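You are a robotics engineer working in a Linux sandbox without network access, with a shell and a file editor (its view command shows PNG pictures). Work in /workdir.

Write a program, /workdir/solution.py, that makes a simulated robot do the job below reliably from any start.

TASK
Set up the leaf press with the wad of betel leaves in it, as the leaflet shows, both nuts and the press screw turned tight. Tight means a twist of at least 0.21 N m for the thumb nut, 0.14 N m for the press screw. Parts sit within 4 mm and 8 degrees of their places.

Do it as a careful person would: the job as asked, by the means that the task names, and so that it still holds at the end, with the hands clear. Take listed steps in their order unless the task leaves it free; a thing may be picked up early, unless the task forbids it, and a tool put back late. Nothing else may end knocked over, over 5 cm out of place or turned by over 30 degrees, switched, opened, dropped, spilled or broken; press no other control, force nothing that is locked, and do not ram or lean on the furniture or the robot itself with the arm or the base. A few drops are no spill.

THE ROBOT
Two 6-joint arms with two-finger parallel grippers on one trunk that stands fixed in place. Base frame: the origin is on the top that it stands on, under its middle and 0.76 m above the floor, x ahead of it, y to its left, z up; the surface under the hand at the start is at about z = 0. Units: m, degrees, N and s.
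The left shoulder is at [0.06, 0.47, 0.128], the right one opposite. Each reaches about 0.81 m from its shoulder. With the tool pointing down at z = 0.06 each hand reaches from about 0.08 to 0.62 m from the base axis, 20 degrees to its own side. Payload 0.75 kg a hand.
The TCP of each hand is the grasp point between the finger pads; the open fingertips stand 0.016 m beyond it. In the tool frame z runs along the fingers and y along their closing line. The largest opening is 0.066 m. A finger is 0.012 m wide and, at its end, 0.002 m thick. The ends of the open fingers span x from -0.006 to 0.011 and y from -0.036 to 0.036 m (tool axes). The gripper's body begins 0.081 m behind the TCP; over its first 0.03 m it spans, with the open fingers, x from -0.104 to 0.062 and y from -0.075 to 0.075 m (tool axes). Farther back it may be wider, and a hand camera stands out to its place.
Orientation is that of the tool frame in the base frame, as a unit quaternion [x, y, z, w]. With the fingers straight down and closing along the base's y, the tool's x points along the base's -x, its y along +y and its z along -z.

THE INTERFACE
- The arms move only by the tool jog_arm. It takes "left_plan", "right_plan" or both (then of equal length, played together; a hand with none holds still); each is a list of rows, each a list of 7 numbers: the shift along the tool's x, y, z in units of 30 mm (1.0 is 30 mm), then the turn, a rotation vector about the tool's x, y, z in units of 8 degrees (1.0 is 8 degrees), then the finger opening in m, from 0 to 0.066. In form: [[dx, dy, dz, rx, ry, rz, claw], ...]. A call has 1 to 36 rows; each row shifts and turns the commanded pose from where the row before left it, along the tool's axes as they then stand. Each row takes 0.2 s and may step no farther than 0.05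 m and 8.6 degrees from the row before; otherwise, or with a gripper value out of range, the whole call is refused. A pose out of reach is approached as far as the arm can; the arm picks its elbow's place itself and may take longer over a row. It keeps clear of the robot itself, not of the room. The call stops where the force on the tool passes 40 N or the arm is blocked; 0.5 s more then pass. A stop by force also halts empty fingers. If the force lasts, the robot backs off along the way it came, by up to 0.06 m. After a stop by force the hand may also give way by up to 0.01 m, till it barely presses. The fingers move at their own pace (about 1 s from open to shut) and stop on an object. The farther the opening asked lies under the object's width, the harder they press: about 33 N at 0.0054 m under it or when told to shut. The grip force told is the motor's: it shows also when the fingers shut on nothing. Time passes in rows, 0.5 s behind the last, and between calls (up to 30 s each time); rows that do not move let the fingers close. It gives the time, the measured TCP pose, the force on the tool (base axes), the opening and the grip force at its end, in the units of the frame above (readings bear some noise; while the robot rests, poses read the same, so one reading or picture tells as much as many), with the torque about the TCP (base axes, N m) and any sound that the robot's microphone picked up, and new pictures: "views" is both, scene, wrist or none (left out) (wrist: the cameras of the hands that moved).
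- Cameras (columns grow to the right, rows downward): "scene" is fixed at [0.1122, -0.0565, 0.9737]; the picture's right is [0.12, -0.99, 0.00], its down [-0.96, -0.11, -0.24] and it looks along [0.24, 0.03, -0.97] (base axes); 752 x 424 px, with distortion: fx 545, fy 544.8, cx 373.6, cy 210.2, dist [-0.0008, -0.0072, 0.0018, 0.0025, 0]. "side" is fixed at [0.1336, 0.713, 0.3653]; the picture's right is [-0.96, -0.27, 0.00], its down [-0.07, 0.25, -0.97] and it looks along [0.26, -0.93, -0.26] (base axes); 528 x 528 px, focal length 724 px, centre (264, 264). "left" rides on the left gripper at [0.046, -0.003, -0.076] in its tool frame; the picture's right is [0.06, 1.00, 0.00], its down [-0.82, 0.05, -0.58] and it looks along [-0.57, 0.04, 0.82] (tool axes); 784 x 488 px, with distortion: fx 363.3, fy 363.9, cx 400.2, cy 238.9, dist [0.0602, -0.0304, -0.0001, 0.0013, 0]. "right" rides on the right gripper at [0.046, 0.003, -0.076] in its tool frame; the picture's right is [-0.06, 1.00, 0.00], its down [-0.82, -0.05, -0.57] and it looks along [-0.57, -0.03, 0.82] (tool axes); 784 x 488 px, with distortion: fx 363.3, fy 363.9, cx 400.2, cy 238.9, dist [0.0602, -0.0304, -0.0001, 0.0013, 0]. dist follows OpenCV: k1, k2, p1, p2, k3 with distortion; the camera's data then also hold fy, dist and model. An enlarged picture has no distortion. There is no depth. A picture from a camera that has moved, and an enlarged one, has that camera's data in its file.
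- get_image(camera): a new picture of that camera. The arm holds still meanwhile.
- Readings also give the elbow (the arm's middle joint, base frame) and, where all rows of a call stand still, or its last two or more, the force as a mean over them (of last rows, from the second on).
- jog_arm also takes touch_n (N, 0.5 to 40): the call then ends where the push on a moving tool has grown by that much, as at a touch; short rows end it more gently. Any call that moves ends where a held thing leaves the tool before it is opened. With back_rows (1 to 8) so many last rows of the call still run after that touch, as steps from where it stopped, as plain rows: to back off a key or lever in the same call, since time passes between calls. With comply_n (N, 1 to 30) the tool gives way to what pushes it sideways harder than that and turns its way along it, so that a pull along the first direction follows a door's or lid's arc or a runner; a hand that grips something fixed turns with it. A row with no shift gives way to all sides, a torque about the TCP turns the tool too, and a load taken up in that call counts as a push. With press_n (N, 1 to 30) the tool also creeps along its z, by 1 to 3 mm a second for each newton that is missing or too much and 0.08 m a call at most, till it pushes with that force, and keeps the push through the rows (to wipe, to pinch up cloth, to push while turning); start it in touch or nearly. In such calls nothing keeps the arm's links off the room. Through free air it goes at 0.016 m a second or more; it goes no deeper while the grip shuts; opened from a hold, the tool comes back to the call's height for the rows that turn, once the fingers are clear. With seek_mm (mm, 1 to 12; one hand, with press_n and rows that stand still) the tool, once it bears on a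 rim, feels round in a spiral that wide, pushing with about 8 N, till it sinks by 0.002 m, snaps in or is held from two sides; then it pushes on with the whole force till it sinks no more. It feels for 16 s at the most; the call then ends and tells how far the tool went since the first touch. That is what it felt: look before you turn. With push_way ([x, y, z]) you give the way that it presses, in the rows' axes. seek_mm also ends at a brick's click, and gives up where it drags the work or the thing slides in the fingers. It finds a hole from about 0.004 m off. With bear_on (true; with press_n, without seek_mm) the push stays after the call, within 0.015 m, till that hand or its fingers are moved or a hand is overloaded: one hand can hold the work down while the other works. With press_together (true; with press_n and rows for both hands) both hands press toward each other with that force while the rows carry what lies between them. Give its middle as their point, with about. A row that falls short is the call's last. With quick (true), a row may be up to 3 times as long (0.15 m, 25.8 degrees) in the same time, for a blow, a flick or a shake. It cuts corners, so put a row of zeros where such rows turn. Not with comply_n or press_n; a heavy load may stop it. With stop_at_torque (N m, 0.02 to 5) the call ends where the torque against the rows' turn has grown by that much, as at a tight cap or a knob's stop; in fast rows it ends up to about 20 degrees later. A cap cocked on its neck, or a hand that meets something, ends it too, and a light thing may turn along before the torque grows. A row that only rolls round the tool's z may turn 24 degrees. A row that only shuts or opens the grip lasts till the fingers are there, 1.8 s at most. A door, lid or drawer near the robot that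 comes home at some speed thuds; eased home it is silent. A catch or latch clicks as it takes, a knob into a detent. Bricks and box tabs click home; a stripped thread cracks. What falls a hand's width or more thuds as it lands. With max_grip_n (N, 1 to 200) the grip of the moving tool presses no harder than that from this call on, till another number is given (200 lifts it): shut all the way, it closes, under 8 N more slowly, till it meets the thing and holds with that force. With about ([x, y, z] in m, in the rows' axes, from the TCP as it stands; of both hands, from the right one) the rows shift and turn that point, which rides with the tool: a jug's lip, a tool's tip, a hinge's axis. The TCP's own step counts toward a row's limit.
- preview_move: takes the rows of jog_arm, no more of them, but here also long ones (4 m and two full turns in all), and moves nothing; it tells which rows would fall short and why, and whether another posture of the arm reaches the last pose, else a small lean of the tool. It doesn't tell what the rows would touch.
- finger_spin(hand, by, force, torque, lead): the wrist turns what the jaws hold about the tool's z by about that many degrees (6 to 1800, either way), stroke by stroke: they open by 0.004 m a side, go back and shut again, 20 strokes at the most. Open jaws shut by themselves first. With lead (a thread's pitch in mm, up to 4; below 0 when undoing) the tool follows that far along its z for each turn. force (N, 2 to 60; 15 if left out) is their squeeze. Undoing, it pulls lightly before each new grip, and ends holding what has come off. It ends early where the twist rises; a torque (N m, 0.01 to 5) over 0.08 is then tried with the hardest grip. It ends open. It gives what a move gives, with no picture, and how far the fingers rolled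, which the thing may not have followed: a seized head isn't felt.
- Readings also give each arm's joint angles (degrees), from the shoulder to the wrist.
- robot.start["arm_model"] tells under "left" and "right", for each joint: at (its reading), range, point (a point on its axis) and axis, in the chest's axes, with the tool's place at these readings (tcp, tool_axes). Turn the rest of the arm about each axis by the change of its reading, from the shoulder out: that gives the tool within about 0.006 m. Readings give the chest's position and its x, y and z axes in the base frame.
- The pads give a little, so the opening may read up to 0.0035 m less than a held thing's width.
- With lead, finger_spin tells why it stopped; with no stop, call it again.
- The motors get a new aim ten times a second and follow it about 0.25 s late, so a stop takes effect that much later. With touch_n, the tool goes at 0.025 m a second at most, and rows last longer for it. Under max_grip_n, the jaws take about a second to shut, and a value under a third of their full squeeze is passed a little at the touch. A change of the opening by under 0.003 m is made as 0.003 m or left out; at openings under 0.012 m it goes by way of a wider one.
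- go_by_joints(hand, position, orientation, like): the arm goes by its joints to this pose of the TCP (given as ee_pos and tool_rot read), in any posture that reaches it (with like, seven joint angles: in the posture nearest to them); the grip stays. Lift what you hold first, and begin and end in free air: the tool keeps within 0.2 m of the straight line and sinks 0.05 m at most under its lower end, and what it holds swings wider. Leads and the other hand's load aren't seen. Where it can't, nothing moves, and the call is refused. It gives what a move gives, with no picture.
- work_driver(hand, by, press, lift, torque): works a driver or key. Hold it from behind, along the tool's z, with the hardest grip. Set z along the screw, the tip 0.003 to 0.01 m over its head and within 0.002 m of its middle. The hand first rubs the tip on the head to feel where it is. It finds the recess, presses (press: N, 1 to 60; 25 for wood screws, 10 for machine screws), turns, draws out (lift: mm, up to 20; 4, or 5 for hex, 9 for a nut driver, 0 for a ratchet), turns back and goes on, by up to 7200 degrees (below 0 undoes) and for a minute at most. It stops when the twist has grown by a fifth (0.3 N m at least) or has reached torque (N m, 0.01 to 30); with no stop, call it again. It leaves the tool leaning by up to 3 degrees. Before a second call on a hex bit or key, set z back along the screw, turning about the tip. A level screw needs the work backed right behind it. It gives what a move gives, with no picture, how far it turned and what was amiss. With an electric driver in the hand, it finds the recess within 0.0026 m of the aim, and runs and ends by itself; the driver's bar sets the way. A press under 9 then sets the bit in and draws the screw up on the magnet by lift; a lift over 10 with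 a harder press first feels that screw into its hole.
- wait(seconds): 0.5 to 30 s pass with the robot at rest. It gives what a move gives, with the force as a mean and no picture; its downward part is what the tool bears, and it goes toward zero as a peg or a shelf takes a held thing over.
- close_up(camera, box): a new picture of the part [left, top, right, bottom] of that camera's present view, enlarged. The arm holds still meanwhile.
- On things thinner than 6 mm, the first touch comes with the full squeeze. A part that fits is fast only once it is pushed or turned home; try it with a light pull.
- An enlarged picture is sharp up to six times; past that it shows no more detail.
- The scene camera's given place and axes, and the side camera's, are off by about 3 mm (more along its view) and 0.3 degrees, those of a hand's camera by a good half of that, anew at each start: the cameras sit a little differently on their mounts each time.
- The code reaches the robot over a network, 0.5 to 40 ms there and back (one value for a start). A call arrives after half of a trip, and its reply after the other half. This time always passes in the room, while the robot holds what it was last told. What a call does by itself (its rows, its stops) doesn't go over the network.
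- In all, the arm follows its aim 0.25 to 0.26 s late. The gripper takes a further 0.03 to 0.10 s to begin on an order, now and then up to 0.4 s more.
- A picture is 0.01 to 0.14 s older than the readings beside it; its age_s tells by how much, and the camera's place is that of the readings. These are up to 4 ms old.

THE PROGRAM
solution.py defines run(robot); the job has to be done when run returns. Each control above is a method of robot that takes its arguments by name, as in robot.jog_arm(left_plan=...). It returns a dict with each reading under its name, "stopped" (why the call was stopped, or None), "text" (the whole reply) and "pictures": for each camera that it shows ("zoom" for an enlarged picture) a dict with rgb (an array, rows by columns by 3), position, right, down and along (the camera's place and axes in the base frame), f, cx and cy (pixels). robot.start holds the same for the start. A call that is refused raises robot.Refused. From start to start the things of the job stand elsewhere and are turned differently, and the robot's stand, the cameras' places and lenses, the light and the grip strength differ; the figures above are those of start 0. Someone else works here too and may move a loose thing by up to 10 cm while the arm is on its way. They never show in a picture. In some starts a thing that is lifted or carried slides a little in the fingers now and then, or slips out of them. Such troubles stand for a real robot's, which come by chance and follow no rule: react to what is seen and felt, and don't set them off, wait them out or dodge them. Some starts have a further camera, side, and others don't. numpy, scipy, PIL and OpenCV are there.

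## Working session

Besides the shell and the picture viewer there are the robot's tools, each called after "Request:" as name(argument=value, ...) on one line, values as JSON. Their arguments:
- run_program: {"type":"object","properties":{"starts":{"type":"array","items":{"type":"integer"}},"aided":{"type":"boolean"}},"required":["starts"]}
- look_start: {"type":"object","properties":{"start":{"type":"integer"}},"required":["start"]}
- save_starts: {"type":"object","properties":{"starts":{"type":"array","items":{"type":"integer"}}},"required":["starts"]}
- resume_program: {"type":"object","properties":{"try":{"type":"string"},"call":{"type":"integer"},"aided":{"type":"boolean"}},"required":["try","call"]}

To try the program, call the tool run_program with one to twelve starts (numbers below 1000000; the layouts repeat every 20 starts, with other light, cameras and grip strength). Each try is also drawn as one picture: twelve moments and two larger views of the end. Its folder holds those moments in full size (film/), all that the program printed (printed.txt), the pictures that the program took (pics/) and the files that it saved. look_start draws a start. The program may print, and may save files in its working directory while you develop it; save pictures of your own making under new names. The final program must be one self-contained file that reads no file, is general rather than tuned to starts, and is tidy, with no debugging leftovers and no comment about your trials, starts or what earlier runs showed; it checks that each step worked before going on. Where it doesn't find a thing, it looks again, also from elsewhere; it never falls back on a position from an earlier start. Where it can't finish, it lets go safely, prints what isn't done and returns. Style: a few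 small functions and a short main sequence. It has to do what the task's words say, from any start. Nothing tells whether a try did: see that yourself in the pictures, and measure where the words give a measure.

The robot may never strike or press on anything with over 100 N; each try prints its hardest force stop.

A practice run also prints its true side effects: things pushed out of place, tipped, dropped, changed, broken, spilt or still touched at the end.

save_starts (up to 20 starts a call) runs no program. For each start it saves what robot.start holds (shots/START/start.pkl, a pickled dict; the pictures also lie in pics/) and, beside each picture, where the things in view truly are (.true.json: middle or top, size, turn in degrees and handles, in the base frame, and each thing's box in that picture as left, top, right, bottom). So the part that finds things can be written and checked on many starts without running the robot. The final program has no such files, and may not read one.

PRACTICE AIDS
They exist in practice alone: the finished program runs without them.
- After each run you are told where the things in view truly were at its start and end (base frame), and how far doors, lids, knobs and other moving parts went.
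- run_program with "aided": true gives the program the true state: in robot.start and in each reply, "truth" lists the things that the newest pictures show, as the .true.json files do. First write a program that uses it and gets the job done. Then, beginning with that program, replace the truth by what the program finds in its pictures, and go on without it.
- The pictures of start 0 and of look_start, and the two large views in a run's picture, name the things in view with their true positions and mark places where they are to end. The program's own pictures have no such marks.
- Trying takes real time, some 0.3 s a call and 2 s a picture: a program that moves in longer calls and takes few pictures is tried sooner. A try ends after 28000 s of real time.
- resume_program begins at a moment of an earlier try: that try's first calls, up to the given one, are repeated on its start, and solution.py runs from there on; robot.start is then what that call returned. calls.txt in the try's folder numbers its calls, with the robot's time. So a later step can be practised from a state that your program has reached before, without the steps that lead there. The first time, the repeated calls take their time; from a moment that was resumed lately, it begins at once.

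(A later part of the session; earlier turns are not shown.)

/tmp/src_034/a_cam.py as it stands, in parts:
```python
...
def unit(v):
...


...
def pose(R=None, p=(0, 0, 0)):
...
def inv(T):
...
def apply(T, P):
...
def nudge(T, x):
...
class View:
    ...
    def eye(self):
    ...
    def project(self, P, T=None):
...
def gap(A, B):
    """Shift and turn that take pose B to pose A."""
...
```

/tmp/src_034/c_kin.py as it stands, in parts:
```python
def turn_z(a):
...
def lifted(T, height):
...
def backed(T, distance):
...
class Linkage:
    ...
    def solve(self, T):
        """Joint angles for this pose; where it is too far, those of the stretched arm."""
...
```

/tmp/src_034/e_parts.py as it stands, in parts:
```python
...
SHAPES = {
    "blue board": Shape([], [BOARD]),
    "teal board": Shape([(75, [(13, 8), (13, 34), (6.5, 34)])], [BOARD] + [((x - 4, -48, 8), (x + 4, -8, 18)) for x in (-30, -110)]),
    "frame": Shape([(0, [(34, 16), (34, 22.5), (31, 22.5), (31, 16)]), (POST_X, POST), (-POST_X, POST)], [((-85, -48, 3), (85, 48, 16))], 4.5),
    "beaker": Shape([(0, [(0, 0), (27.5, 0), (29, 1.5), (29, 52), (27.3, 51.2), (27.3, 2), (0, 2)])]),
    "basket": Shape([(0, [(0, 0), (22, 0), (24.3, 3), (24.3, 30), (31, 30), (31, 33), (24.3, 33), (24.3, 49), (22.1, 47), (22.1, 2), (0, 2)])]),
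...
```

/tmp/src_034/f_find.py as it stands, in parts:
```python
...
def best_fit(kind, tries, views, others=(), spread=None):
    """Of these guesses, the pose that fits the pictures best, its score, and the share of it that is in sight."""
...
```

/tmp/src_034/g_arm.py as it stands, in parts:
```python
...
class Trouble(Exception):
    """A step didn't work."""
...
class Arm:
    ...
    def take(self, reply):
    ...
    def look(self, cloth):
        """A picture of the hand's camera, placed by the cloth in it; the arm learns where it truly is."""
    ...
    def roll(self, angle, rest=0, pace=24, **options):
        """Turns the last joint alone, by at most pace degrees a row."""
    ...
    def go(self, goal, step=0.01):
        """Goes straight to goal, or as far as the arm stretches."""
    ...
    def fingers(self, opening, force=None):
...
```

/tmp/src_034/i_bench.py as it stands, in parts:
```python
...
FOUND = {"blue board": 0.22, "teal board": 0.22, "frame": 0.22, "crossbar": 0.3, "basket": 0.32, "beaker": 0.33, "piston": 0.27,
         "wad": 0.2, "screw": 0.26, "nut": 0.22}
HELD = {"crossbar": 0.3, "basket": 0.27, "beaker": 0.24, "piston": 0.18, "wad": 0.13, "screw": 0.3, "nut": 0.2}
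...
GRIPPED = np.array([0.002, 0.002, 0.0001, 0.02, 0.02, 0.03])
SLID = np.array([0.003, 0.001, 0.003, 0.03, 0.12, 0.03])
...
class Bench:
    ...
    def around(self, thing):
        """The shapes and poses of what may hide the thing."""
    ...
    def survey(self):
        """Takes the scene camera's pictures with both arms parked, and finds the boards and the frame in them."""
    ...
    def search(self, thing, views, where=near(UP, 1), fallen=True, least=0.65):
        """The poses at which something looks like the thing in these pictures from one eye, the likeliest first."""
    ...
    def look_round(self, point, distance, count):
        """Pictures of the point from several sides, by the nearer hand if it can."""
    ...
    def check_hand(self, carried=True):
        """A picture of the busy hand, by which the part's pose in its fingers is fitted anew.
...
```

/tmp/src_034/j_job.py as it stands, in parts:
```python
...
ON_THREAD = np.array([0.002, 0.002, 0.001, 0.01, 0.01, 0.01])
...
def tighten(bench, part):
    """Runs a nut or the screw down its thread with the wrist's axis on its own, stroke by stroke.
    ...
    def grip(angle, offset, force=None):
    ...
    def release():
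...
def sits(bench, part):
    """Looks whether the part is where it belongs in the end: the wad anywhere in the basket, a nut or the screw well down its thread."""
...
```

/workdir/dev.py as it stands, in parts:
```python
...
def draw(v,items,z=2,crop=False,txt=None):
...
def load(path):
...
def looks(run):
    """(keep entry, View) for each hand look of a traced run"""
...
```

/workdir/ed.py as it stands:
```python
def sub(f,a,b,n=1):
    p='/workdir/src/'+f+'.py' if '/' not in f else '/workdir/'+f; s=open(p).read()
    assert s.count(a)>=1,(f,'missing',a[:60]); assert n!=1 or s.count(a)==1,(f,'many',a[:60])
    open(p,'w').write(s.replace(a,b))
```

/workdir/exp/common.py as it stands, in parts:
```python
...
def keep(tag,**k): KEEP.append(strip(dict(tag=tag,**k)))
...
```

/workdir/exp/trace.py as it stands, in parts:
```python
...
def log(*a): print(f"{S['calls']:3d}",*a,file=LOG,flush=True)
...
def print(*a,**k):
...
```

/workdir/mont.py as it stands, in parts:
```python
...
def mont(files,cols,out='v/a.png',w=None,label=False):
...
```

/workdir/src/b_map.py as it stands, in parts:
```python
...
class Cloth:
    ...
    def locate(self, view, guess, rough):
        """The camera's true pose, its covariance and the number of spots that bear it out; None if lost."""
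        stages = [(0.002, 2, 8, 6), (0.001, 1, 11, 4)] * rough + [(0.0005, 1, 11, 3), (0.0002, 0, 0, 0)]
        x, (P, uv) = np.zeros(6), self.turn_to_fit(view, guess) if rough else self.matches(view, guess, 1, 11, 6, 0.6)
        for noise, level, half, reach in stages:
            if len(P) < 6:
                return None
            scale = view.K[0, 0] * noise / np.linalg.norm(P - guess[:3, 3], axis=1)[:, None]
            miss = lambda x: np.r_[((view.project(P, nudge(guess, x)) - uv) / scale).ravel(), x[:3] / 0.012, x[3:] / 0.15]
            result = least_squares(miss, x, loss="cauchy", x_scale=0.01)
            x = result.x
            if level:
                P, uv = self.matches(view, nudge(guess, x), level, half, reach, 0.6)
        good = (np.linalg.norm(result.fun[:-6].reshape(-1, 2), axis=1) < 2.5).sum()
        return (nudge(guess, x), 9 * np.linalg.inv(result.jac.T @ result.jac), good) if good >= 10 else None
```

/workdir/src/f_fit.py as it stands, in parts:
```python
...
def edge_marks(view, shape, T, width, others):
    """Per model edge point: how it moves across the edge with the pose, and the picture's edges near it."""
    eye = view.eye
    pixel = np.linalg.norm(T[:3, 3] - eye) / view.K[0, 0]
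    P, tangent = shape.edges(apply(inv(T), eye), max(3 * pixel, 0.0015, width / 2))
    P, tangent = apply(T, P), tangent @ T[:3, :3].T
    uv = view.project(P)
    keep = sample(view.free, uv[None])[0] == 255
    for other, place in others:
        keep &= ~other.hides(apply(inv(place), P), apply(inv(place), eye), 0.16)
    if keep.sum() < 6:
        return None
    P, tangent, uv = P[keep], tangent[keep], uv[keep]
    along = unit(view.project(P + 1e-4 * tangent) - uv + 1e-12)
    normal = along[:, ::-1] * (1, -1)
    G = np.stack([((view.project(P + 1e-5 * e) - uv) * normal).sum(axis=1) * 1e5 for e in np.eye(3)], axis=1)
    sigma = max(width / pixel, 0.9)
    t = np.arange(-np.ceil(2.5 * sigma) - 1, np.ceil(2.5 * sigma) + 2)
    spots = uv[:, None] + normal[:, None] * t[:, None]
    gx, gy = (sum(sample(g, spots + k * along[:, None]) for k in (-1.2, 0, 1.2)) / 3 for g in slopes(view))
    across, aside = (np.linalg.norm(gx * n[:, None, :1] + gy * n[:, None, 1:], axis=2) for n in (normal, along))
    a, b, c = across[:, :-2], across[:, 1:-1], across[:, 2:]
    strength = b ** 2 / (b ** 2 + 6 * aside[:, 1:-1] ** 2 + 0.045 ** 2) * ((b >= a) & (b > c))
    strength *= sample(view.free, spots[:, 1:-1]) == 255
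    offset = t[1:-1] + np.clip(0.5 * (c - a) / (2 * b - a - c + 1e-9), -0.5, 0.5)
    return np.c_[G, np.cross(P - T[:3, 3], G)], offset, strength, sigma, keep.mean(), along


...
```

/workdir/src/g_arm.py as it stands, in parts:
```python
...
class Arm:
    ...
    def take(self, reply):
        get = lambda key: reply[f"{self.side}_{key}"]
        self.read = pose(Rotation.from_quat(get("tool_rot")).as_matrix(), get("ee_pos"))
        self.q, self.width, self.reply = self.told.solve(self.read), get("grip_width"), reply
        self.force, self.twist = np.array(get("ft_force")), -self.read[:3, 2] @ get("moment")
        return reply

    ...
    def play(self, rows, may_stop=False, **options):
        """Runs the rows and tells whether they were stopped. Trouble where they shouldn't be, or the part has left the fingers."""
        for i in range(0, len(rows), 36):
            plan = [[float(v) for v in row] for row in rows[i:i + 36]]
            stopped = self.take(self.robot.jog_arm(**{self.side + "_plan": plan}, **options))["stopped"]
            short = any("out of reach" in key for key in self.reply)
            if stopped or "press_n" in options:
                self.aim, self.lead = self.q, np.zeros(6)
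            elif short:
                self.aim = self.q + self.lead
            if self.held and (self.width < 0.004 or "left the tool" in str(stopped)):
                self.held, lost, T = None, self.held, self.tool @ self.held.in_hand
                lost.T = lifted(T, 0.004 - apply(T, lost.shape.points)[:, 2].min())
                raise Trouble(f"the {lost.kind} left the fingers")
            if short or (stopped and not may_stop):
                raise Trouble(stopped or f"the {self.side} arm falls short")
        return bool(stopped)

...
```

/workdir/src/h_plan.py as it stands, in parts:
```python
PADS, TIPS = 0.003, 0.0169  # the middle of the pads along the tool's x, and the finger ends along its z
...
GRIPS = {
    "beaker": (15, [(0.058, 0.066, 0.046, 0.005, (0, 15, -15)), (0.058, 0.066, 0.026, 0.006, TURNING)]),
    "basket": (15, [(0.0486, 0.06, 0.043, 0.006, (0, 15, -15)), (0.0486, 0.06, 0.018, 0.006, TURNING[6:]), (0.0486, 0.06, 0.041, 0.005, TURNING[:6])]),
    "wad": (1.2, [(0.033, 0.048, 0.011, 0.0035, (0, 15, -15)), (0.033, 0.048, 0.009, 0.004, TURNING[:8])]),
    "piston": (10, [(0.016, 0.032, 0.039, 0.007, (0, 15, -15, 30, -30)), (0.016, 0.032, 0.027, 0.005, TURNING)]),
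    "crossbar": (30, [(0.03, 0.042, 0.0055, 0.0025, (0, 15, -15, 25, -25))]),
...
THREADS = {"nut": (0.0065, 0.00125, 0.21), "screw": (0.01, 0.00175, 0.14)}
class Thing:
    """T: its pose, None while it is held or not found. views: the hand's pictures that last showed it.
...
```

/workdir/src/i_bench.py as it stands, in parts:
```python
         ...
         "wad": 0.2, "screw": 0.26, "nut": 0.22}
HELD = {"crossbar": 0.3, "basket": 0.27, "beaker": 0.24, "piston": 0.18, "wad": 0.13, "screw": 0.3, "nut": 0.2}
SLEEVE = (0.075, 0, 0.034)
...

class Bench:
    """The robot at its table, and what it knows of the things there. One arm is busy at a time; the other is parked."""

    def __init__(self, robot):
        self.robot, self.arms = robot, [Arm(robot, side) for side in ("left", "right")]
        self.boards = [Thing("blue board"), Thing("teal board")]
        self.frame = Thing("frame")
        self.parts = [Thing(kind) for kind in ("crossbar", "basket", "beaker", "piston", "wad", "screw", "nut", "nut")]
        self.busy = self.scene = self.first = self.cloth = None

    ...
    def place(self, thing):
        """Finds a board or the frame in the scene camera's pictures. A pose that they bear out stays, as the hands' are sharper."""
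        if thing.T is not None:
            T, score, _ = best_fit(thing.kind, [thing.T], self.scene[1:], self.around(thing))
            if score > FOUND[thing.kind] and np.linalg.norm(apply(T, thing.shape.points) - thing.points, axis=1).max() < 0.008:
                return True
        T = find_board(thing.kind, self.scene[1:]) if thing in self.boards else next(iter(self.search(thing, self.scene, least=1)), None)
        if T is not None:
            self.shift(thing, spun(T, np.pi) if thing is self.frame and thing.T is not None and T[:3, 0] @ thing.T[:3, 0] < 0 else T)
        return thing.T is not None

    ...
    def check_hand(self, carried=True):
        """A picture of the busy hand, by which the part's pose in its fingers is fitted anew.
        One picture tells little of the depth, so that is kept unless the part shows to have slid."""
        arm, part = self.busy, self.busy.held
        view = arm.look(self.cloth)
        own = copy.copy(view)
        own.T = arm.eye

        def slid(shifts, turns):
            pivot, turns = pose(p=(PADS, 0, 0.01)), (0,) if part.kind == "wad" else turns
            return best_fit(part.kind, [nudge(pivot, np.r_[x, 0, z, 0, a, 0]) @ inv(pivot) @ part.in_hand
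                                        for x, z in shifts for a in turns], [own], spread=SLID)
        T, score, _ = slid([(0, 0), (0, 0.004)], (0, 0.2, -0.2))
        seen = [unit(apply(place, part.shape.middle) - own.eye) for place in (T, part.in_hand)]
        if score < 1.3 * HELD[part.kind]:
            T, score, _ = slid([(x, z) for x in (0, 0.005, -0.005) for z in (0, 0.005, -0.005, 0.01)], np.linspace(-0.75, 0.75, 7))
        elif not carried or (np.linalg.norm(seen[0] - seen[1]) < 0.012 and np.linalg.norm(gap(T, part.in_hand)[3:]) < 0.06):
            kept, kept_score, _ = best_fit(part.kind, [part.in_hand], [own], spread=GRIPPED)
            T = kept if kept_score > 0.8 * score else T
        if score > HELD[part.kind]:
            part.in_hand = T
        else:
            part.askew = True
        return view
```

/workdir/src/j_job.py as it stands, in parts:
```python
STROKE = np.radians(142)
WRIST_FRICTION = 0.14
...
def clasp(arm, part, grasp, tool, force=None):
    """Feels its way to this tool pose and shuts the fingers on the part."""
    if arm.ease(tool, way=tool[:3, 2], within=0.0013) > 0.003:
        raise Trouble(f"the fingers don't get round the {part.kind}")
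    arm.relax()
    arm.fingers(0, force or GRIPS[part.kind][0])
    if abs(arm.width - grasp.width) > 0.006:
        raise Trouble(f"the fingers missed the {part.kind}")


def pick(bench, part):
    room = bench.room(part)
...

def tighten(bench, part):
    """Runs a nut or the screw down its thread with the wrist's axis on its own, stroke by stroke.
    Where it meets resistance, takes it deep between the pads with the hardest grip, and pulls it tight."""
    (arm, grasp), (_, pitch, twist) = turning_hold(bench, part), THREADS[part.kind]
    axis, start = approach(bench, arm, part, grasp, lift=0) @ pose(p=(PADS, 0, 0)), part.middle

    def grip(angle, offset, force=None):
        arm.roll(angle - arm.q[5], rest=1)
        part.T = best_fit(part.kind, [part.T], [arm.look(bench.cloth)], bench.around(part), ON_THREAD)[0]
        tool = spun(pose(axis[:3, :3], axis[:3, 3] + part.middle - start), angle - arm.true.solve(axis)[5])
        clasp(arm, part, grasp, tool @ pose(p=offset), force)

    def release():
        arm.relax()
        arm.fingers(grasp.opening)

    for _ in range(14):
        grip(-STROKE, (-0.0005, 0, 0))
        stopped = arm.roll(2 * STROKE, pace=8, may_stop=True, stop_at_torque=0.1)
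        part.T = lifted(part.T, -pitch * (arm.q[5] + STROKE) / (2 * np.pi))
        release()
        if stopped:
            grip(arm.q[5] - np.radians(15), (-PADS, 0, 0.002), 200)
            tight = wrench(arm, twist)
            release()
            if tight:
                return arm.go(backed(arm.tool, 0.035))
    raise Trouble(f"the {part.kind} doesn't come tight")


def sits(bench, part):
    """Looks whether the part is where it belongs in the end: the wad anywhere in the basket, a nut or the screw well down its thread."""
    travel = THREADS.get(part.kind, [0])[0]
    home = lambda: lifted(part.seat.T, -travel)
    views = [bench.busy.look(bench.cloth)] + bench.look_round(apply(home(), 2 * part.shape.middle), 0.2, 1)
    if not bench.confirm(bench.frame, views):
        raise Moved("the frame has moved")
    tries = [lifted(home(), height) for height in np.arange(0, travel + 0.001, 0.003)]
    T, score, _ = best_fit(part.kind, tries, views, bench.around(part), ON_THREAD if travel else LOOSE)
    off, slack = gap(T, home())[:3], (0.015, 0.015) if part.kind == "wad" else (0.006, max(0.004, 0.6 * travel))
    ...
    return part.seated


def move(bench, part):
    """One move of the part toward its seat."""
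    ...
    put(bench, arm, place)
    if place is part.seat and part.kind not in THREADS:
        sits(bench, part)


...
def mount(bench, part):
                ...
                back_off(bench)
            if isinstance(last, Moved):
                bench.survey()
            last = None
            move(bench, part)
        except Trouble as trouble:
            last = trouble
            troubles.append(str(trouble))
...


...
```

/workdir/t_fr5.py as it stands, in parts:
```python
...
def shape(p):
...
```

```bash
cd /workdir && cat > t_ecc2.py <<'E'
from dev import *
import re
num=lambda s:np.array([float(v) for v in s.split()])
out=[]
for run in sorted(r[5:] for p in sys.argv[1:] for r in glob.glob(f'runs/{p}*')):
    K={k['call']:k for k in pickle.load(open(f'runs/{run}/keep.pkl','rb'))}
    rows=[]; cur=None
    def flush():
        global rows
        if len(rows)>3:
            A=np.array(rows); m=np.nanmean(A,0); out.append(np.r_[m,side=='l'])
            print(run[-2:],f'{kind:5s}',side,len(A),'bias tcp',m[:2],'sd',A[:,:2].std(0),'tcp off axis (free roll)',m[2:4],'planned',m[4:6])
        rows=[]
    M=turn_z(np.radians(284))[:2,:2]-np.eye(2)
    for l in open(f'runs/{run}/log.txt'):
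        if 'TIGHTEN' in l: flush(); kind=l.split()[-1]; cur=None
        if re.search(r'look . grip',l): k=K[int(l.split()[0])]; side=k['side'][0]; R=(k['T']@inv(k['eye']))[:3,:3]; prev,cur=cur,dict(R=R)
        elif cur is None: continue
        elif 'fit grip' in l:
            d=num(re.search(r'\[([^\]]*)\]',l)[1])
            if prev and 'hand' in prev and 'back' in prev:
                h=(prev['hand']@prev['R'])[:2]; p=(d@prev['R'])[:2]
                e=np.linalg.solve(M,p-h); off=np.linalg.solve(M,-(prev['back']@prev['R'])[:2]); rows.append([*(e-prev['plan']),*off,*prev['plan']])
        elif 'ease left' in l: cur['plan']=(num(re.search(r'\[([^\]]*)\]',l)[1])@cur['R'])[:2]+(.5,0)
        elif 'fingers clasp' in l: cur['plan']=cur['plan']-(num(re.search(r'\[([^\]]*)\]',l)[1])@cur['R'])[:2]
        elif 'roll tighten' in l and 'STOP' not in l: cur['hand']=num(re.findall(r'\[([^\]]*)\]',l)[1])
        elif 'roll grip -28' in l: cur['back']=num(re.findall(r'\[([^\]]*)\]',l)[1])
    flush()
out=np.array(out); print(np.corrcoef(out.T)[:2]); print(out.std(0))
E
./py t_ecc2.py 033 034
```

```text
55 nut   r 7 bias tcp [-0.12 -1.32] sd [ 0.71  0.53] tcp off axis (free roll) [ 0.64  0.38] planned [ 0.18  0.87]
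55 nut   l 8 bias tcp [ 0.56 -0.29] sd [ 0.60  0.76] tcp off axis (free roll) [-0.19  1.55] planned [ 0.41 -0.66]
55 screw l 7 bias tcp [ 0.56 -0.48] sd [ 0.58  0.73] tcp off axis (free roll) [ 0.02 -0.45] planned [ 0.45  0.04]
58 nut   r 7 bias tcp [-1.66 -1.13] sd [ 0.26  0.72] tcp off axis (free roll) [ 0.61 -0.43] planned [ 1.09  0.49]
58 nut   l 7 bias tcp [ 0.45  1.01] sd [ 0.71  0.36] tcp off axis (free roll) [ 0.26 -0.52] planned [ 0.33 -0.97]
59 nut   r 7 bias tcp [-1.03 -1.45] sd [ 0.39  0.45] tcp off axis (free roll) [ 0.77  0.02] planned [ 0.53  1.14]
59 nut   r 8 bias tcp [-0.80 -0.28] sd [ 0.56  1.00] tcp off axis (free roll) [ 0.78  0.51] planned [ 0.33  0.05]
59 screw r 7 bias tcp [-0.17 -0.27] sd [ 0.26  0.16] tcp off axis (free roll) [ 0.11  0.22] planned [ 0.46  0.20]
71 nut   r 7 bias tcp [ 0.23 -0.70] sd [ 0.61  0.30] tcp off axis (free roll) [ 0.12 -0.82] planned [ 0.12  0.28]
72 nut   r 7 bias tcp [-1.14 -0.30] sd [ 0.54  0.76] tcp off axis (free roll) [ 0.85 -0.14] planned [ 0.34 -0.62]
72 nut   l 8 bias tcp [-1.51 -1.93] sd [ 0.64  0.77] tcp off axis (free roll) [ 1.83  0.99] planned [ 1.40  1.64]
44 nut   r 7 bias tcp [-0.59 -0.05] sd [ 0.62  0.32] tcp off axis (free roll) [ 0.65  0.17] planned [-0.15  0.14]
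44 nut   r 8 bias tcp [-0.60 -0.94] sd [ 0.39  0.69] tcp off axis (free roll) [ 0.71  0.54] planned [ 0.57  0.90]
44 screw r 7 bias tcp [ 0.61 -0.67] sd [ 0.44  0.29] tcp off axis (free roll) [-0.09 -0.81] planned [ 0.12  0.54]
47 nut   r 7 bias tcp [-0.57 -1.05] sd [ 0.63  0.61] tcp off axis (free roll) [ 0.25 -0.61] planned [-0.26  1.08]
47 nut   l 7 bias tcp [ 1.22  0.51] sd [ 0.61  1.37] tcp off axis (free roll) [ 3.42  0.13] planned [ 1.13 -0.14]
47 screw l 7 bias tcp [ 0.53 -1.03] sd [ 0.29  0.20] tcp off axis (free roll) [ 0.34 -0.17] planned [ 0.50  0.77]
78 nut   r 7 bias tcp [ 1.07 -0.05] sd [ 0.94  0.75] tcp off axis (free roll) [ 0.15  1.25] planned [ 1.17  0.22]
78 nut   l 8 bias tcp [-0.14 -1.60] sd [ 0.50  0.64] tcp off axis (free roll) [-0.15  0.29] planned [ 1.15  0.47]
78 screw l 7 bias tcp [ 0.65 -0.21] sd [ 0.37  0.20] tcp off axis (free roll) [-0.16 -0.22] planned [ 0.64  0.13]
92 nut   r 7 bias tcp [-1.17 -1.22] sd [ 0.56  0.42] tcp off axis (free roll) [ 1.28  0.15] planned [ 0.15  0.37]
92 nut   l 7 bias tcp [-0.03 -0.78] sd [ 0.46  0.30] tcp off axis (free roll) [ 1.00  0.47] planned [ 0.96  0.85]
92 screw l 8 bias tcp [ 0.28 -0.59] sd [ 0.35  0.30] tcp off axis (free roll) [ 0.24  0.06] planned [ 0.99  0.72]
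[[ 1.00  0.57 -0.16 -0.01  0.06 -0.37  0.44]
 [ 0.57  1.00  0.04 -0.09 -0.16 -0.81  0.14]]
[ 0.80  0.66  0.78  0.60  0.44  0.60  0.50]
```

```bash
cd /workdir && cat > e.py <<'E'
from ed import sub
sub('f_fit','''    P, tangent = apply(T, P), tangent @ T[:3, :3].T
    uv = view.project(P)
''','''    if len(P) < 6:
        return None
    P, tangent = apply(T, P), tangent @ T[:3, :3].T
    uv = view.project(P)
''')
sub('g_arm','''        self.force, self.twist = np.array(get("ft_force")), -self.read[:3, 2] @ get("moment")
''','''        self.force, self.twist, self.squeeze = np.array(get("ft_force")), -self.read[:3, 2] @ get("moment"), get("finger_force")
''')
sub('i_bench','''axis=1).max() < 0.008:''','''axis=1).max() < 0.003:''')
sub('i_bench','''        def slid(shifts, turns):
            pivot, turns = pose(p=(PADS, 0, 0.01)), (0,) if part.kind == "wad" else turns
            return best_fit(part.kind, [nudge(pivot, np.r_[x, 0, z, 0, a, 0]) @ inv(pivot) @ part.in_hand
                                        for x, z in shifts for a in turns], [own], spread=SLID)
        T, score, _ = slid([(0, 0), (0, 0.004)], (0, 0.2, -0.2))
        seen = [unit(apply(place, part.shape.middle) - own.eye) for place in (T, part.in_hand)]
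        if score < 1.3 * HELD[part.kind]:
            T, score, _ = slid([(x, z) for x in (0, 0.005, -0.005) for z in (0, 0.005, -0.005, 0.01)], np.linspace(-0.75, 0.75, 7))
        elif not carried or''','''        if part.kind == "crossbar" and not carried:
            part.in_hand = best_fit(part.kind, [part.in_hand, squared(part.in_hand)], [own], spread=GRIPPED)[0]

        def slid(shifts, turns):
            turns = (0,) if part.kind == "wad" else turns
            return best_fit(part.kind, [between_pads(part.in_hand, np.r_[x, 0, z, 0, a, 0]) for x, z in shifts for a in turns], [own], spread=SLID)[:2]
        T, score = slid([(0, 0), (0, 0.004)], (0, 0.2, -0.2))
        seen = [unit(apply(place, part.shape.middle) - own.eye) for place in (T, part.in_hand)]
        far = score < 1.3 * HELD[part.kind] and slid([(x, z) for x in (0, 0.005, -0.005) for z in (0, 0.005, -0.005, 0.01)], np.linspace(-0.75, 0.75, 7))
        if far and far[1] > 1.15 * score:
            T, score = far
        elif not carried or''')
sub('i_bench','''        own.T = arm.eye

        if''','''        own.T = arm.eye
        if''')
sub('i_bench','''class Bench:
''','''def between_pads(T, move):
    """A pose in the tool's frame, shifted and turned about the middle of the pads."""
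    pads = pose(p=(PADS, 0, 0.01))
    return nudge(pads, move) @ inv(pads) @ T


def squared(T):
    """The bar's pose in the tool's frame once the pads have turned it flat against them."""
    side = T[:3, abs(T[1, :3]).argmax()]
    return between_pads(T, np.r_[0, 0, 0, np.cross(side * np.sign(side[1]), (0, 1, 0))])


class Bench:
''')
sub('i_bench','"screw": 0.3, "nut": 0.2}','"screw": 0.26, "nut": 0.2}')
sub('j_job','''    """Feels its way to this tool pose and shuts the fingers on the part."""''','''    """Feels its way to this tool pose and shuts the fingers on the part; on the soft wad anew while they overshoot."""''')
sub('j_job','''    arm.fingers(0, force or GRIPS[part.kind][0])
''','''    arm.fingers(0, force or GRIPS[part.kind][0])
    for wider in np.linspace(0.0045, 0.006, 6):
        if part.kind == "wad" and arm.squeeze > 1.7:
            arm.fingers(arm.width + wider)
            arm.fingers(0)
''')
sub('h_plan','"wad": (1.2,','"wad": (1,')
sub('j_job','''        part.T = best_fit(part.kind, [part.T], [arm.look(bench.cloth)], bench.around(part), ON_THREAD)[0]
''','''        T, score, _ = best_fit(part.kind, [part.T], [arm.look(bench.cloth)], bench.around(part), ON_THREAD)
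        if score < 0.55 * FOUND[part.kind]:
            raise Trouble(f"the {part.kind} isn't where it was")
        part.T = T
''')
sub('j_job','''        arm.fingers(grasp.opening)

    for _ in range(14):
        grip(-STROKE, (-0.0005, 0, 0))
        stopped = arm.roll(2 * STROKE, pace=8, may_stop=True, stop_at_torque=0.1)
        part.T = lifted(part.T, -pitch * (arm.q[5] + STROKE) / (2 * np.pi))
        release()
''','''        arm.fingers(grasp.opening)
        arm.go(backed(arm.tool, 0.006))

    aside = 0
    for _ in range(14):
        grip(-STROKE, (aside, 0, 0))
        before = arm.read
        stopped = arm.roll(2 * STROKE, pace=8, may_stop=True, stop_at_torque=0.1)
        turned, _, _, swung = (arm.read - before)[:3].T
        aside = np.clip(aside - 0.3 * turned @ swung, -0.002, 0.002)
        part.T = lifted(part.T, -pitch * (arm.q[5] + STROKE) / (2 * np.pi))
        release()
''')
sub('j_job','''    """Runs a nut or the screw down its thread with the wrist's axis on its own, stroke by stroke.
''','''    """Runs a nut or the screw down its thread, stroke by stroke. How the wrist swings in a stroke tells how to get its axis on the part's.
''')
sub('j_job','''            tighten(bench, part)
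            if not sits''','''            tighten(bench, part)
            if np.linalg.norm((part.T - part.seat.T)[:2, 3]) > 0.003:
                bench.survey()
            if not sits''')
sub('j_job','''    if place is part.seat and part.kind not in THREADS:
        sits(bench, part)
''','''    if place is part.seat and part.kind not in THREADS and not sits(bench, part):
        raise Trouble(f"the {part.kind} doesn't sit right")
''')
sub('j_job','''            if isinstance(last, Moved):
                bench.survey()
''','''                if isinstance(last, Moved) or not any(arm.held for arm in bench.arms):
                    bench.survey()
''')
sub('j_job','''        except Trouble as trouble:
            last = trouble''','''        except SETBACKS as trouble:
            last = trouble''')
sub('j_job','''    except Trouble as trouble:
        print(f"Stopped''','''    except SETBACKS as trouble:
        print(f"Stopped''')
sub('j_job','''        except Trouble as trouble:
            print(f"The hands''','''        except SETBACKS as trouble:
            print(f"The hands''')
sub('j_job','''STROKE = np''','''SETBACKS = Trouble, ValueError, cv2.error
STROKE = np''')
sub('g_arm','''            stopped = self.take(self.robot.jog_arm(**{self.side + "_plan": plan}, **options))["stopped"]
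''','''            try:
                stopped = self.take(self.robot.jog_arm(**{self.side + "_plan": plan}, **options))["stopped"]
            except self.robot.Refused as refusal:
                self.aim = self.q + self.lead
                raise Trouble(refusal)
''')
E
./py e.py && cat exp/wad.py | head -60; grep -n "route crossbar" runs/03[1-4]*/log.txt | grep -v "lean 0 \|lean 15 \|lean 25 " | cut -c1-150
```

```text
S['cap']=3000; S['pcap']=40
def wad_truth():
    t=[t for t in S['truth'] if 'wad' in t['name']]
    return (np.array(t[0]['centre']),t[0].get('tilt',0),t[0]['yaw']) if t else None
def mount(bench,wad):
    S['part']=wad
    bench.find(wad); arm=bench.busy; c,_,_=wad_truth(); off=wad.T[:3,3]-c; home=wad.T.copy(); home[:3,:3]=np.eye(3)
    home=pose(None,apply(bench.boards[0].T,(0,0,0))*(1,1,0)+UP*home[2,3])
    rng=np.random.default_rng(1)
    V=[(7.5,'hair'),(7.5,'wide')]; wad.at_seat=lambda T:False
    for i in range(36):
        ends,how=V[i%len(V)]
        try:
            grasp=Grasp('wad',pose(DOWN,(0,0,ends/1000))@pose(p=(-PADS,0,-TIPS)),.033,.048)
            spin=best_spin(arm,grasp,bench.room(wad),wad)[1]+rng.uniform(-.5,.5)
            tool=spun(wad.T,spin)@grasp.T; arm.claw=.05
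            arm.travel(backed(tool,.02),bench.room())
            clasp(arm,wad,grasp,tool); sq=lambda:arm.reply['left_finger_force']; seq=[f'{arm.width*1000:.1f}/{sq()}']
            if i<4: arm.fingers(0,1.0); seq.append(f'again {arm.width*1000:.1f}/{sq()}')
            for n in range(6):
                if sq()<1.7: break
                o=arm.width+.0045+.0003*n; arm.fingers(o); o2=arm.width; arm.fingers(0,1.0); seq.append(f'{o*1000:.1f}>{o2*1000:.1f}>{arm.width*1000:.1f}/{sq()}')
            log('GRIP',*seq)
            got=(TIPS*-1+arm.tool[2,3]-wad.T[2,3])*1000; w=arm.width; f=arm.reply['left_finger_force']
            top=pose(tool[:3,:3],tool[:3,3]-wad.T[:3,3]+home[:3,3]+UP*(.055-ends/1000))
            arm.go(lifted(arm.tool,.05)); arm.go(lifted(top,.008)); arm.go(top)
            arm.look(bench.cloth); a=wad_truth(); arm.relax()
            if how=='hair':
                for wider in (.0035,.0065): arm.fingers(arm.width+wider)
            else: arm.fingers(OPEN,200 if how=='free' else None)
            arm.look(bench.cloth); b=wad_truth()
            d=(b[0]-a[0])@arm.tool[:3,:3]*1000
            log('DROP',ends,how,f'ends {got:.1f} w{w*1000:.1f} f{f} h{a[0][2]*1000:.0f} t{a[1]:.0f} -> t{b[1]:.0f} dx {d[0]:.0f} dy {d[1]:.0f} z{b[0][2]*1000:.0f}')
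            wad.T=pose(None,np.r_[(b[0]+off)[:2],home[2,3]+b[0][2]-.017])
            if 20<b[1]<160 or abs(b[0][2]-.017)>.002:
                for _ in range(4):
                    bench.find(wad)
                    if wad.T[2,2]>.9 and abs(wad.T[2,3]-home[2,3])<.003: break
                    wad.seat=Place(home); pick(bench,wad); a2,_,pl=route(bench.arms,bench.room(),wad); put(bench,a2,pl)
                bench.use(arm)
        except Trouble as e:
            print(e); back_off(bench)
            if arm.held: put(bench,arm,Place(home))
            bench.find(wad); bench.use(arm)
    raise SystemError
runs/032_start49/log.txt:170:207  route crossbar right lean 14 h6 SEAT 0.0s
runs/032_start57/log.txt:179:207  route crossbar right lean 40 h1 stand [115.0 -71.3 0.0] t0 y0 2.2s
runs/033_start55/log.txt:175:204  route crossbar right lean 1 h3 SEAT 0.0s
runs/033_start59/log.txt:183:206  route crossbar right lean 1 h3 SEAT 0.0s
runs/033_start71/log.txt:164:183  route crossbar right lean 12 h4 stand [172.5 7.1 7.1] t30 y135 5.4s
runs/033_start71/log.txt:172:196  route crossbar right lean 11 h4 stand [111.5 -80.5 7.1] t30 y90 5.4s
runs/033_start72/log.txt:283:322  route crossbar left lean 1 h3 SEAT 0.0s
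runs/033_start77/log.txt:175:203  route crossbar right lean 82 h6 stand [130.0 -71.1 11.2] t50 y0 5.6s
runs/033_start77/log.txt:184:215  route crossbar right lean 86 h5 stand [130.0 -71.1 11.2] t50 y0 5.7s
runs/033_start77/log.txt:211:253  route crossbar right lean 1 h2 SEAT 0.0s
runs/034_start44/log.txt:200:244  route crossbar right lean 82 h7 stand [370.0 62.7 11.2] t50 y180 6.7s
runs/034_start44/log.txt:209:258  route crossbar right lean 86 h5 stand [370.0 62.7 11.2] t50 y180 6.8s
runs/034_start44/log.txt:236:293  route crossbar left lean 1 h1 SEAT 0.0s
runs/034_start47/log.txt:188:209  route crossbar right lean 24 h2 SEAT 0.0s
runs/034_start92/log.txt:164:186  route crossbar right lean 20 h1 stand [157.5 -5.0 7.1] t30 y135 7.3s
runs/034_start92/log.txt:172:199  route crossbar right lean 19 h1 stand [111.5 -77.6 7.1] t30 y90 8.2s
runs/034_start92/log.txt:198:232  route crossbar left lean 1 h4 SEAT 0.0s
runs/034_start97/log.txt:166:211  route crossbar right lean 82 h6 stand [130.0 -64.7 11.2] t50 y0 7.3s
runs/034_start97/log.txt:175:224  route crossbar right lean 85 h5 stand [133.8 -66.2 11.2] t50 y-45 7.4s
```

```bash
cd /workdir && cat > e.py <<'E'
from ed import sub
sub('j_job','''    views = [bench.busy.look(bench.cloth)] + bench.look_round(apply(home(), 2 * part.shape.middle), 0.2, 1)
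''','''    views = [bench.busy.look(bench.cloth)] if bench.busy else []
    views += bench.look_round(apply(home(), 2 * part.shape.middle), 0.2, 2 - len(views))
''')
E
./py e.py && cat > t_sq.py <<'E'
# check_hand on the first picture after each crossbar pick
from dev import *
ims=[]
for run in sorted(r[5:] for p in sys.argv[1:] for r in glob.glob(f'runs/{p}*')):
    L=list(looks(run))
    for i,(k,g) in enumerate(L):
        if k['held'] and k['held'][0]=='crossbar' and not L[i-1][0]['held']:
            T=k['held'][1]; ang=np.degrees(np.linalg.norm(gap(squared(T),T)[3:]))
            if ang<3: continue
            v=g(); v.T=k['eye']
            a=best_fit('crossbar',[T],[v],spread=GRIPPED); b=best_fit('crossbar',[squared(T)],[v],spread=GRIPPED)
            class A: held=Thing('crossbar'); eye=k['eye']; look=lambda s,c:g()
            B=Bench.__new__(Bench); B.busy=A(); B.cloth=None; A.held.in_hand=T; B.check_hand(False)
            print(run,k['call'],f'off {ang:.0f} planned {a[1]:.2f} squared {b[1]:.2f} result off {np.degrees(gap(squared(A.held.in_hand),A.held.in_hand)[3:])}',gap(A.held.in_hand,T)[:3]*1000,A.held.askew)
            ims.append(draw(v,[(SHAPES['crossbar'],A.held.in_hand)],1,txt=f'{run} {k["call"]}'))
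            for k2,g2 in L[i+1:i+3]:
                if k2['held']:
                    A.look=lambda s,c:g2(); T=A.held.in_hand; B.check_hand(); d=gap(A.held.in_hand,T); print('    ',k2['call'],d[:3]*1000,np.degrees(d[3:]),A.held.askew)
cv2.imwrite('v/a.png',mont([cv2.resize(i,None,fx=.6,fy=.6,interpolation=cv2.INTER_AREA) for i in ims],3))
E
cat mont.py; ./py t_sq.py 033 034
```

```text
import cv2,numpy as np,sys
def mont(files,cols,out='v/a.png',w=None,label=False):
    ims=[cv2.imread(f) if isinstance(f,str) else f for f in files]
    if w: ims=[cv2.resize(i,(w,int(i.shape[0]*w/i.shape[1])),interpolation=cv2.INTER_AREA) for i in ims]
    H=max(i.shape[0] for i in ims);W=max(i.shape[1] for i in ims)
    rows=(len(ims)+cols-1)//cols
    M=np.zeros((rows*H,cols*W,3),np.uint8)
    for k,i in enumerate(ims):
        i=i.copy()
        if label and isinstance(files[k],str): cv2.putText(i,files[k].split('/')[-1][:-4],(4,14),0,.5,(0,255,255),1)
        M[k//cols*H:k//cols*H+i.shape[0],k%cols*W:k%cols*W+i.shape[1]]=i
    cv2.imwrite(out,M)
if __name__=='__main__':
    mont(sys.argv[3:],int(sys.argv[1]),w=int(sys.argv[2]) or None,label=True)
033_start71 195 off 12 planned 0.53 squared 0.34 result off [10.82 -0.00 -0.22] [ 0.06 -0.38 -0.00] False
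     198 [ 0.50 -0.13  0.06] [ 2.60  0.45 -0.07] False
     202 [-0.03 -0.10  0.06] [ 0.55  0.03 -0.00] False
033_start77 214 off 8 planned 0.30 squared 0.23 result off [-4.91  0.00 -0.13] [-1.03 -1.79  4.15] False
     217 [-0.38 -0.11 -0.01] [-0.38 -0.18  0.05] False
     220 [-0.06  0.01 -0.01] [-0.03  0.02  0.08] False
034_start44 257 off 8 planned 0.23 squared 0.45 result off [-0.50  0.00 -0.20] [-0.33  0.51 -1.02] False
     261 [-0.56 -0.28  4.85] [-0.25 -4.01 -0.23] False
     264 [-2.74 -0.01  4.06] [-0.09 -1.95  0.13] False
034_start92 198 off 20 planned 0.51 squared 0.27 result off [18.70  0.00 -0.17] [ 0.25 -0.23 -0.10] False
     201 [ 0.03  0.02 -0.02] [-0.04 -0.07  0.02] False
     205 [ 0.03 -0.01 -0.03] [ 0.04  0.02 -0.01] False
034_start97 223 off 8 planned 0.20 squared 0.37 result off [ 0.69 -0.00 -0.22] [-0.81 -0.92  2.03] False
     226 [-0.22 -0.12 -0.79] [ 0.40 -1.93 -0.38] FalseTraceback (most recent call last):
  File "/workdir/t_sq.py", line 19, in <module>
    cv2.imwrite('v/a.png',mont([cv2.resize(i,None,fx=.6,fy=.6,interpolation=cv2.INTER_AREA) for i in ims],3))
    ~~~~~~~~~~~^^^^^^^^^^^^^^^^^^^^^^^^^^^^^^^^^^^^^^^^^^^^^^^^^^^^^^^^^^^^^^^^^^^^^^^^^^^^^^^^^^^^^^^^^^^^^^
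cv2.error: OpenCV(4.12.0) /io/opencv/modules/imgcodecs/src/loadsave.cpp:1146: error: (-215:Assertion failed) !_img.empty() in function 'imwrite'
```

```bash
cd /workdir && ./rs 034_start78 258 && ls runs/034_start78/*.pkl | tr '\n' ' '; head -3 runs/034_start78/calls.txt
```

```text
runs/034_start78/ck125.pkl runs/034_start78/ck170.pkl runs/034_start78/ck217.pkl runs/034_start78/ck258.pkl runs/034_start78/ck413.pkl runs/034_start78/ck449.pkl runs/034_start78/ck46.pkl runs/034_start78/ck488.pkl runs/034_start78/ck610.pkl runs/034_start78/ck702.pkl runs/034_start78/ck89.pkl runs/034_start78/ck9.pkl runs/034_start78/cloth.pkl runs/034_start78/keep.pkl 1 3.2 s jog_arm
2 8.9 s jog_arm
3 8.9 s get_image
```

Request:
resume_program(try="034_start78", call=258, aided=true)

```text
start 78: the program ran to its end; ended at 1460 s after 560 calls; force stops 0; side effects: none; picture: runs/038_start78/film.png
truly, at the start (base frame, m): leaf press frame middle [0.248, 0.052, 0.072], turned -85.0 degrees; juice beaker middle [0.167, 0.209, 0.034], turned 96.0 degrees; strainer basket middle [0.258, 0.244, 0.033], turned -66.0 degrees; betel leaf wad middle [0.341, 0.202, 0.017], turned -117.0 degrees; piston middle [0.448, 0.243, 0.03], turned 119.0 degrees; crossbar middle [0.228, -0.169, 0.025], turned 3.0 degrees; thumb nut middle [0.179, -0.112, 0.015], turned -87.0 degrees; thumb nut middle [0.424, -0.115, 0.015], turned 84.0 degrees; press screw middle [0.246, -0.07, 0.018], turned 146.0 degrees; strainer board middle [0.308, 0.237, 0.004], turned -94.0 degrees; crossbar board middle [0.296, -0.137, 0.017], turned -87.0 degrees; fresh betel leaf middle [0.347, 0.416, 0.005], its own corners [[0.309, 0.455, 0.005], [0.295, 0.406, 0.006], [0.352, 0.39,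 0.005], [0.366, 0.437, 0.004]], 100% lying open; steel cup of fennel seeds middle [0.33, -0.25, 0.02], turned -90.0 degrees; fresh betel leaf middle [0.271, 0.455, 0.005], its own corners [[0.247, 0.398, 0.004], [0.305, 0.404, 0.005], [0.275, 0.52, 0.004], [0.271, 0.52, 0.004]], 100% lying open; steel thali middle [0.32, 0.46, 0.012], turned -90.0 degrees; leaflet middle [0.598, -0.001, 0.133], turned -88.0 degrees
truly, at the end (base frame, m): leaf press frame middle [0.249, 0.051, 0.072], turned -87.0 degrees; juice beaker middle [0.249, 0.051, 0.042], turned 154.0 degrees; strainer basket middle [0.25, 0.052, 0.063], turned -82.0 degrees; betel leaf wad middle [0.254, 0.054, 0.051], turned -129.0 degrees; piston middle [0.25, 0.053, 0.082], turned 114.0 degrees; crossbar middle [0.249, 0.051, 0.124], turned -87.0 degrees; thumb nut middle [0.252, -0.011, 0.134], turned -126.0 degrees; thumb nut middle [0.245, 0.113, 0.134], turned 166.0 degrees; press screw middle [0.249, 0.051, 0.138], turned -16.0 degrees; side plate middle [0.26, -0.535, 0.01], turned -90.0 degrees; fresh betel leaf middle [0.271, 0.455, 0.005], its own corners [[0.247, 0.398, 0.004], [0.305, 0.404, 0.005], [0.275, 0.52, 0.004], [0.271, 0.52, 0.004]], 100% lying open; steel thali middle [0.32, 0.46, 0.012], turned -90.0 degrees; fresh betel leaf middle [0.349, 0.494, 0.005], its own corners [[0.291, 0.511, 0.004], [0.306, 0.452, 0.006], [0.362, 0.462, 0.005], [0.345, 0.529, 0.004]], 100% lying open; fresh betel leaf middle [0.347, 0.416, 0.005], its own corners [[0.309, 0.455, 0.005], [0.295, 0.406, 0.006], [0.352, 0.39, 0.005], [0.366, 0.437, 0.004]], 100% lying open; steel cup of cardamom pods middle [0.365, -0.335, 0.02], turned -90.0 degrees; lid middle [0.51, -0.55, 0.059], turned -12.0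 degrees
```

```bash
cd /workdir; ls runs | tail -3; SKIP="fingers\|wrench\|look \|roll grip\|fit grip" W=150 ./lg 038_start78 258 9999 | grep "roll tighten\|MOUNT\|PRINT\|TIGHTEN\|END\|sits\|survey" | cut -c1-110
```

```text
036_start91
037_start91
038_start78
258 === MOUNT nut t 0 cpu 0s
262 === TIGHTEN nut
276   roll tighten 284 J6 141.4 twist 0.14 w25.4 F [4.7 9.8 -0.3] [0.4 1.2 -0.1] 
292   roll tighten 284 J6 141.0 twist 0.12 w25.1 F [3.4 7.9 0.2] [0.1 -0.5 -0.0] 
305   roll tighten 284 J6 141.2 twist 0.12 w25.1 F [-2.4 -6.8 -3.7] [2.0 -2.7 -0.1] 
315   roll tighten 284 J6 140.7 twist 0.10 w25.1 F [0.6 0.8 -0.8] [-0.9 0.0 -0.6] 
326   roll tighten 284 J6 141.3 twist 0.13 w25.1 F [4.4 9.0 1.4] [-1.2 0.7 -0.2] 
338   roll tighten 284 J6 141.6 twist 0.11 w25.1 F [-2.6 -5.5 -1.5] [1.3 -2.2 -0.1] 
348   roll tighten 284 J6 141.6 twist 0.14 w25.1 F [0.3 0.0 -0.2] [2.4 -2.6 -0.4] 
361   roll tighten 284 J6 119.5 twist -0.29 w25.4 F [-1.0 -1.2 -0.1] [-0.2 0.5 -0.1] STOP
391    fit sits nut 0.46/0.92 [-1.2 -1.6 0.5][-0.1 -0.0 0.0] 3
391  sits nut True
391 === MOUNT nut t 635 cpu 13s
442 === TIGHTEN nut
455   roll tighten 284 J6 140.7 twist 0.15 w25.4 F [1.6 -2.9 1.1] [0.5 -1.4 0.7] 
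464   roll tighten 284 J6 140.7 twist 0.10 w25.4 F [-1.7 0.8 0.2] [0.7 -0.5 -0.2] 
476   roll tighten 284 J6 141.3 twist 0.11 w25.4 F [2.0 -2.2 -1.4] [0.9 -0.6 -0.0] 
488   roll tighten 284 J6 141.2 twist 0.16 w25.1 F [-0.7 -1.3 2.5] [-1.8 -0.1 -0.2] 
499   roll tighten 284 J6 141.4 twist 0.15 w25.4 F [2.8 -3.7 2.6] [2.1 1.3 -0.9] 
514   roll tighten 284 J6 141.3 twist 0.16 w25.4 F [1.0 -0.6 0.1] [1.3 0.6 -0.0] 
523   roll tighten 284 J6 141.4 twist 0.15 w25.4 F [-1.6 -0.5 0.6] [-1.3 -2.2 0.1] 
538   roll tighten 284 J6 141.3 twist 0.18 w25.4 F [1.3 -3.1 -0.3] [1.1 0.4 -0.2] 
550   roll tighten 284 J6 -121.3 twist -0.25 w25.4 F [-1.4 2.4 0.7] [0.4 -0.7 0.1] STOP
585   roll tighten 284 J6 -138.2 twist -0.20 w27.3 F [0.8 -1.5 0.0] [0.1 0.2 0.1] STOP
605    fit sits nut 0.47/0.96 [0.1 0.1 -0.5][0.3 -0.0 0.0] 3
605  sits nut True
605 === MOUNT screw t 971 cpu 50s
617  survey sightings frame [249, 51, 72] y-87 t0; beaker [249, 51, 42] y154 t0; basket [250, 52, 63] y-82 t0;
710 === TIGHTEN screw
723   roll tighten 284 J6 140.8 twist 0.14 w40.8 F [2.4 -6.2 2.2] [-1.1 -0.4 -1.1] 
735   roll tighten 284 J6 141.1 twist 0.14 w40.8 F [0.8 -2.2 -0.8] [0.0 -0.2 -0.9] 
744   roll tighten 284 J6 140.9 twist 0.13 w41.0 F [0.7 -4.3 -0.1] [0.0 -0.3 -1.1] 
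753   roll tighten 284 J6 141.1 twist 0.12 w40.5 F [-1.4 1.3 -0.7] [-1.9 -0.9 -1.4] 
765   roll tighten 284 J6 140.8 twist 0.14 w41.0 F [-1.3 3.3 0.1] [0.5 0.1 -1.2] 
774   roll tighten 284 J6 140.8 twist 0.09 w40.8 F [-0.5 0.4 -0.2] [0.1 0.0 -0.9] 
783   roll tighten 284 J6 140.9 twist 0.12 w40.8 F [-1.3 2.9 -0.2] [0.4 0.4 -0.9] 
796   roll tighten 284 J6 42.2 twist -0.32 w41.0 F [0.0 0.8 0.2] [-0.4 -1.0 -1.1] STOP
815    fit sits screw 0.29/1.00 [0.0 0.4 0.3][-0.1 0.1 11.6] 4
815  sits screw True
818 END cpu 217s mem 288
```

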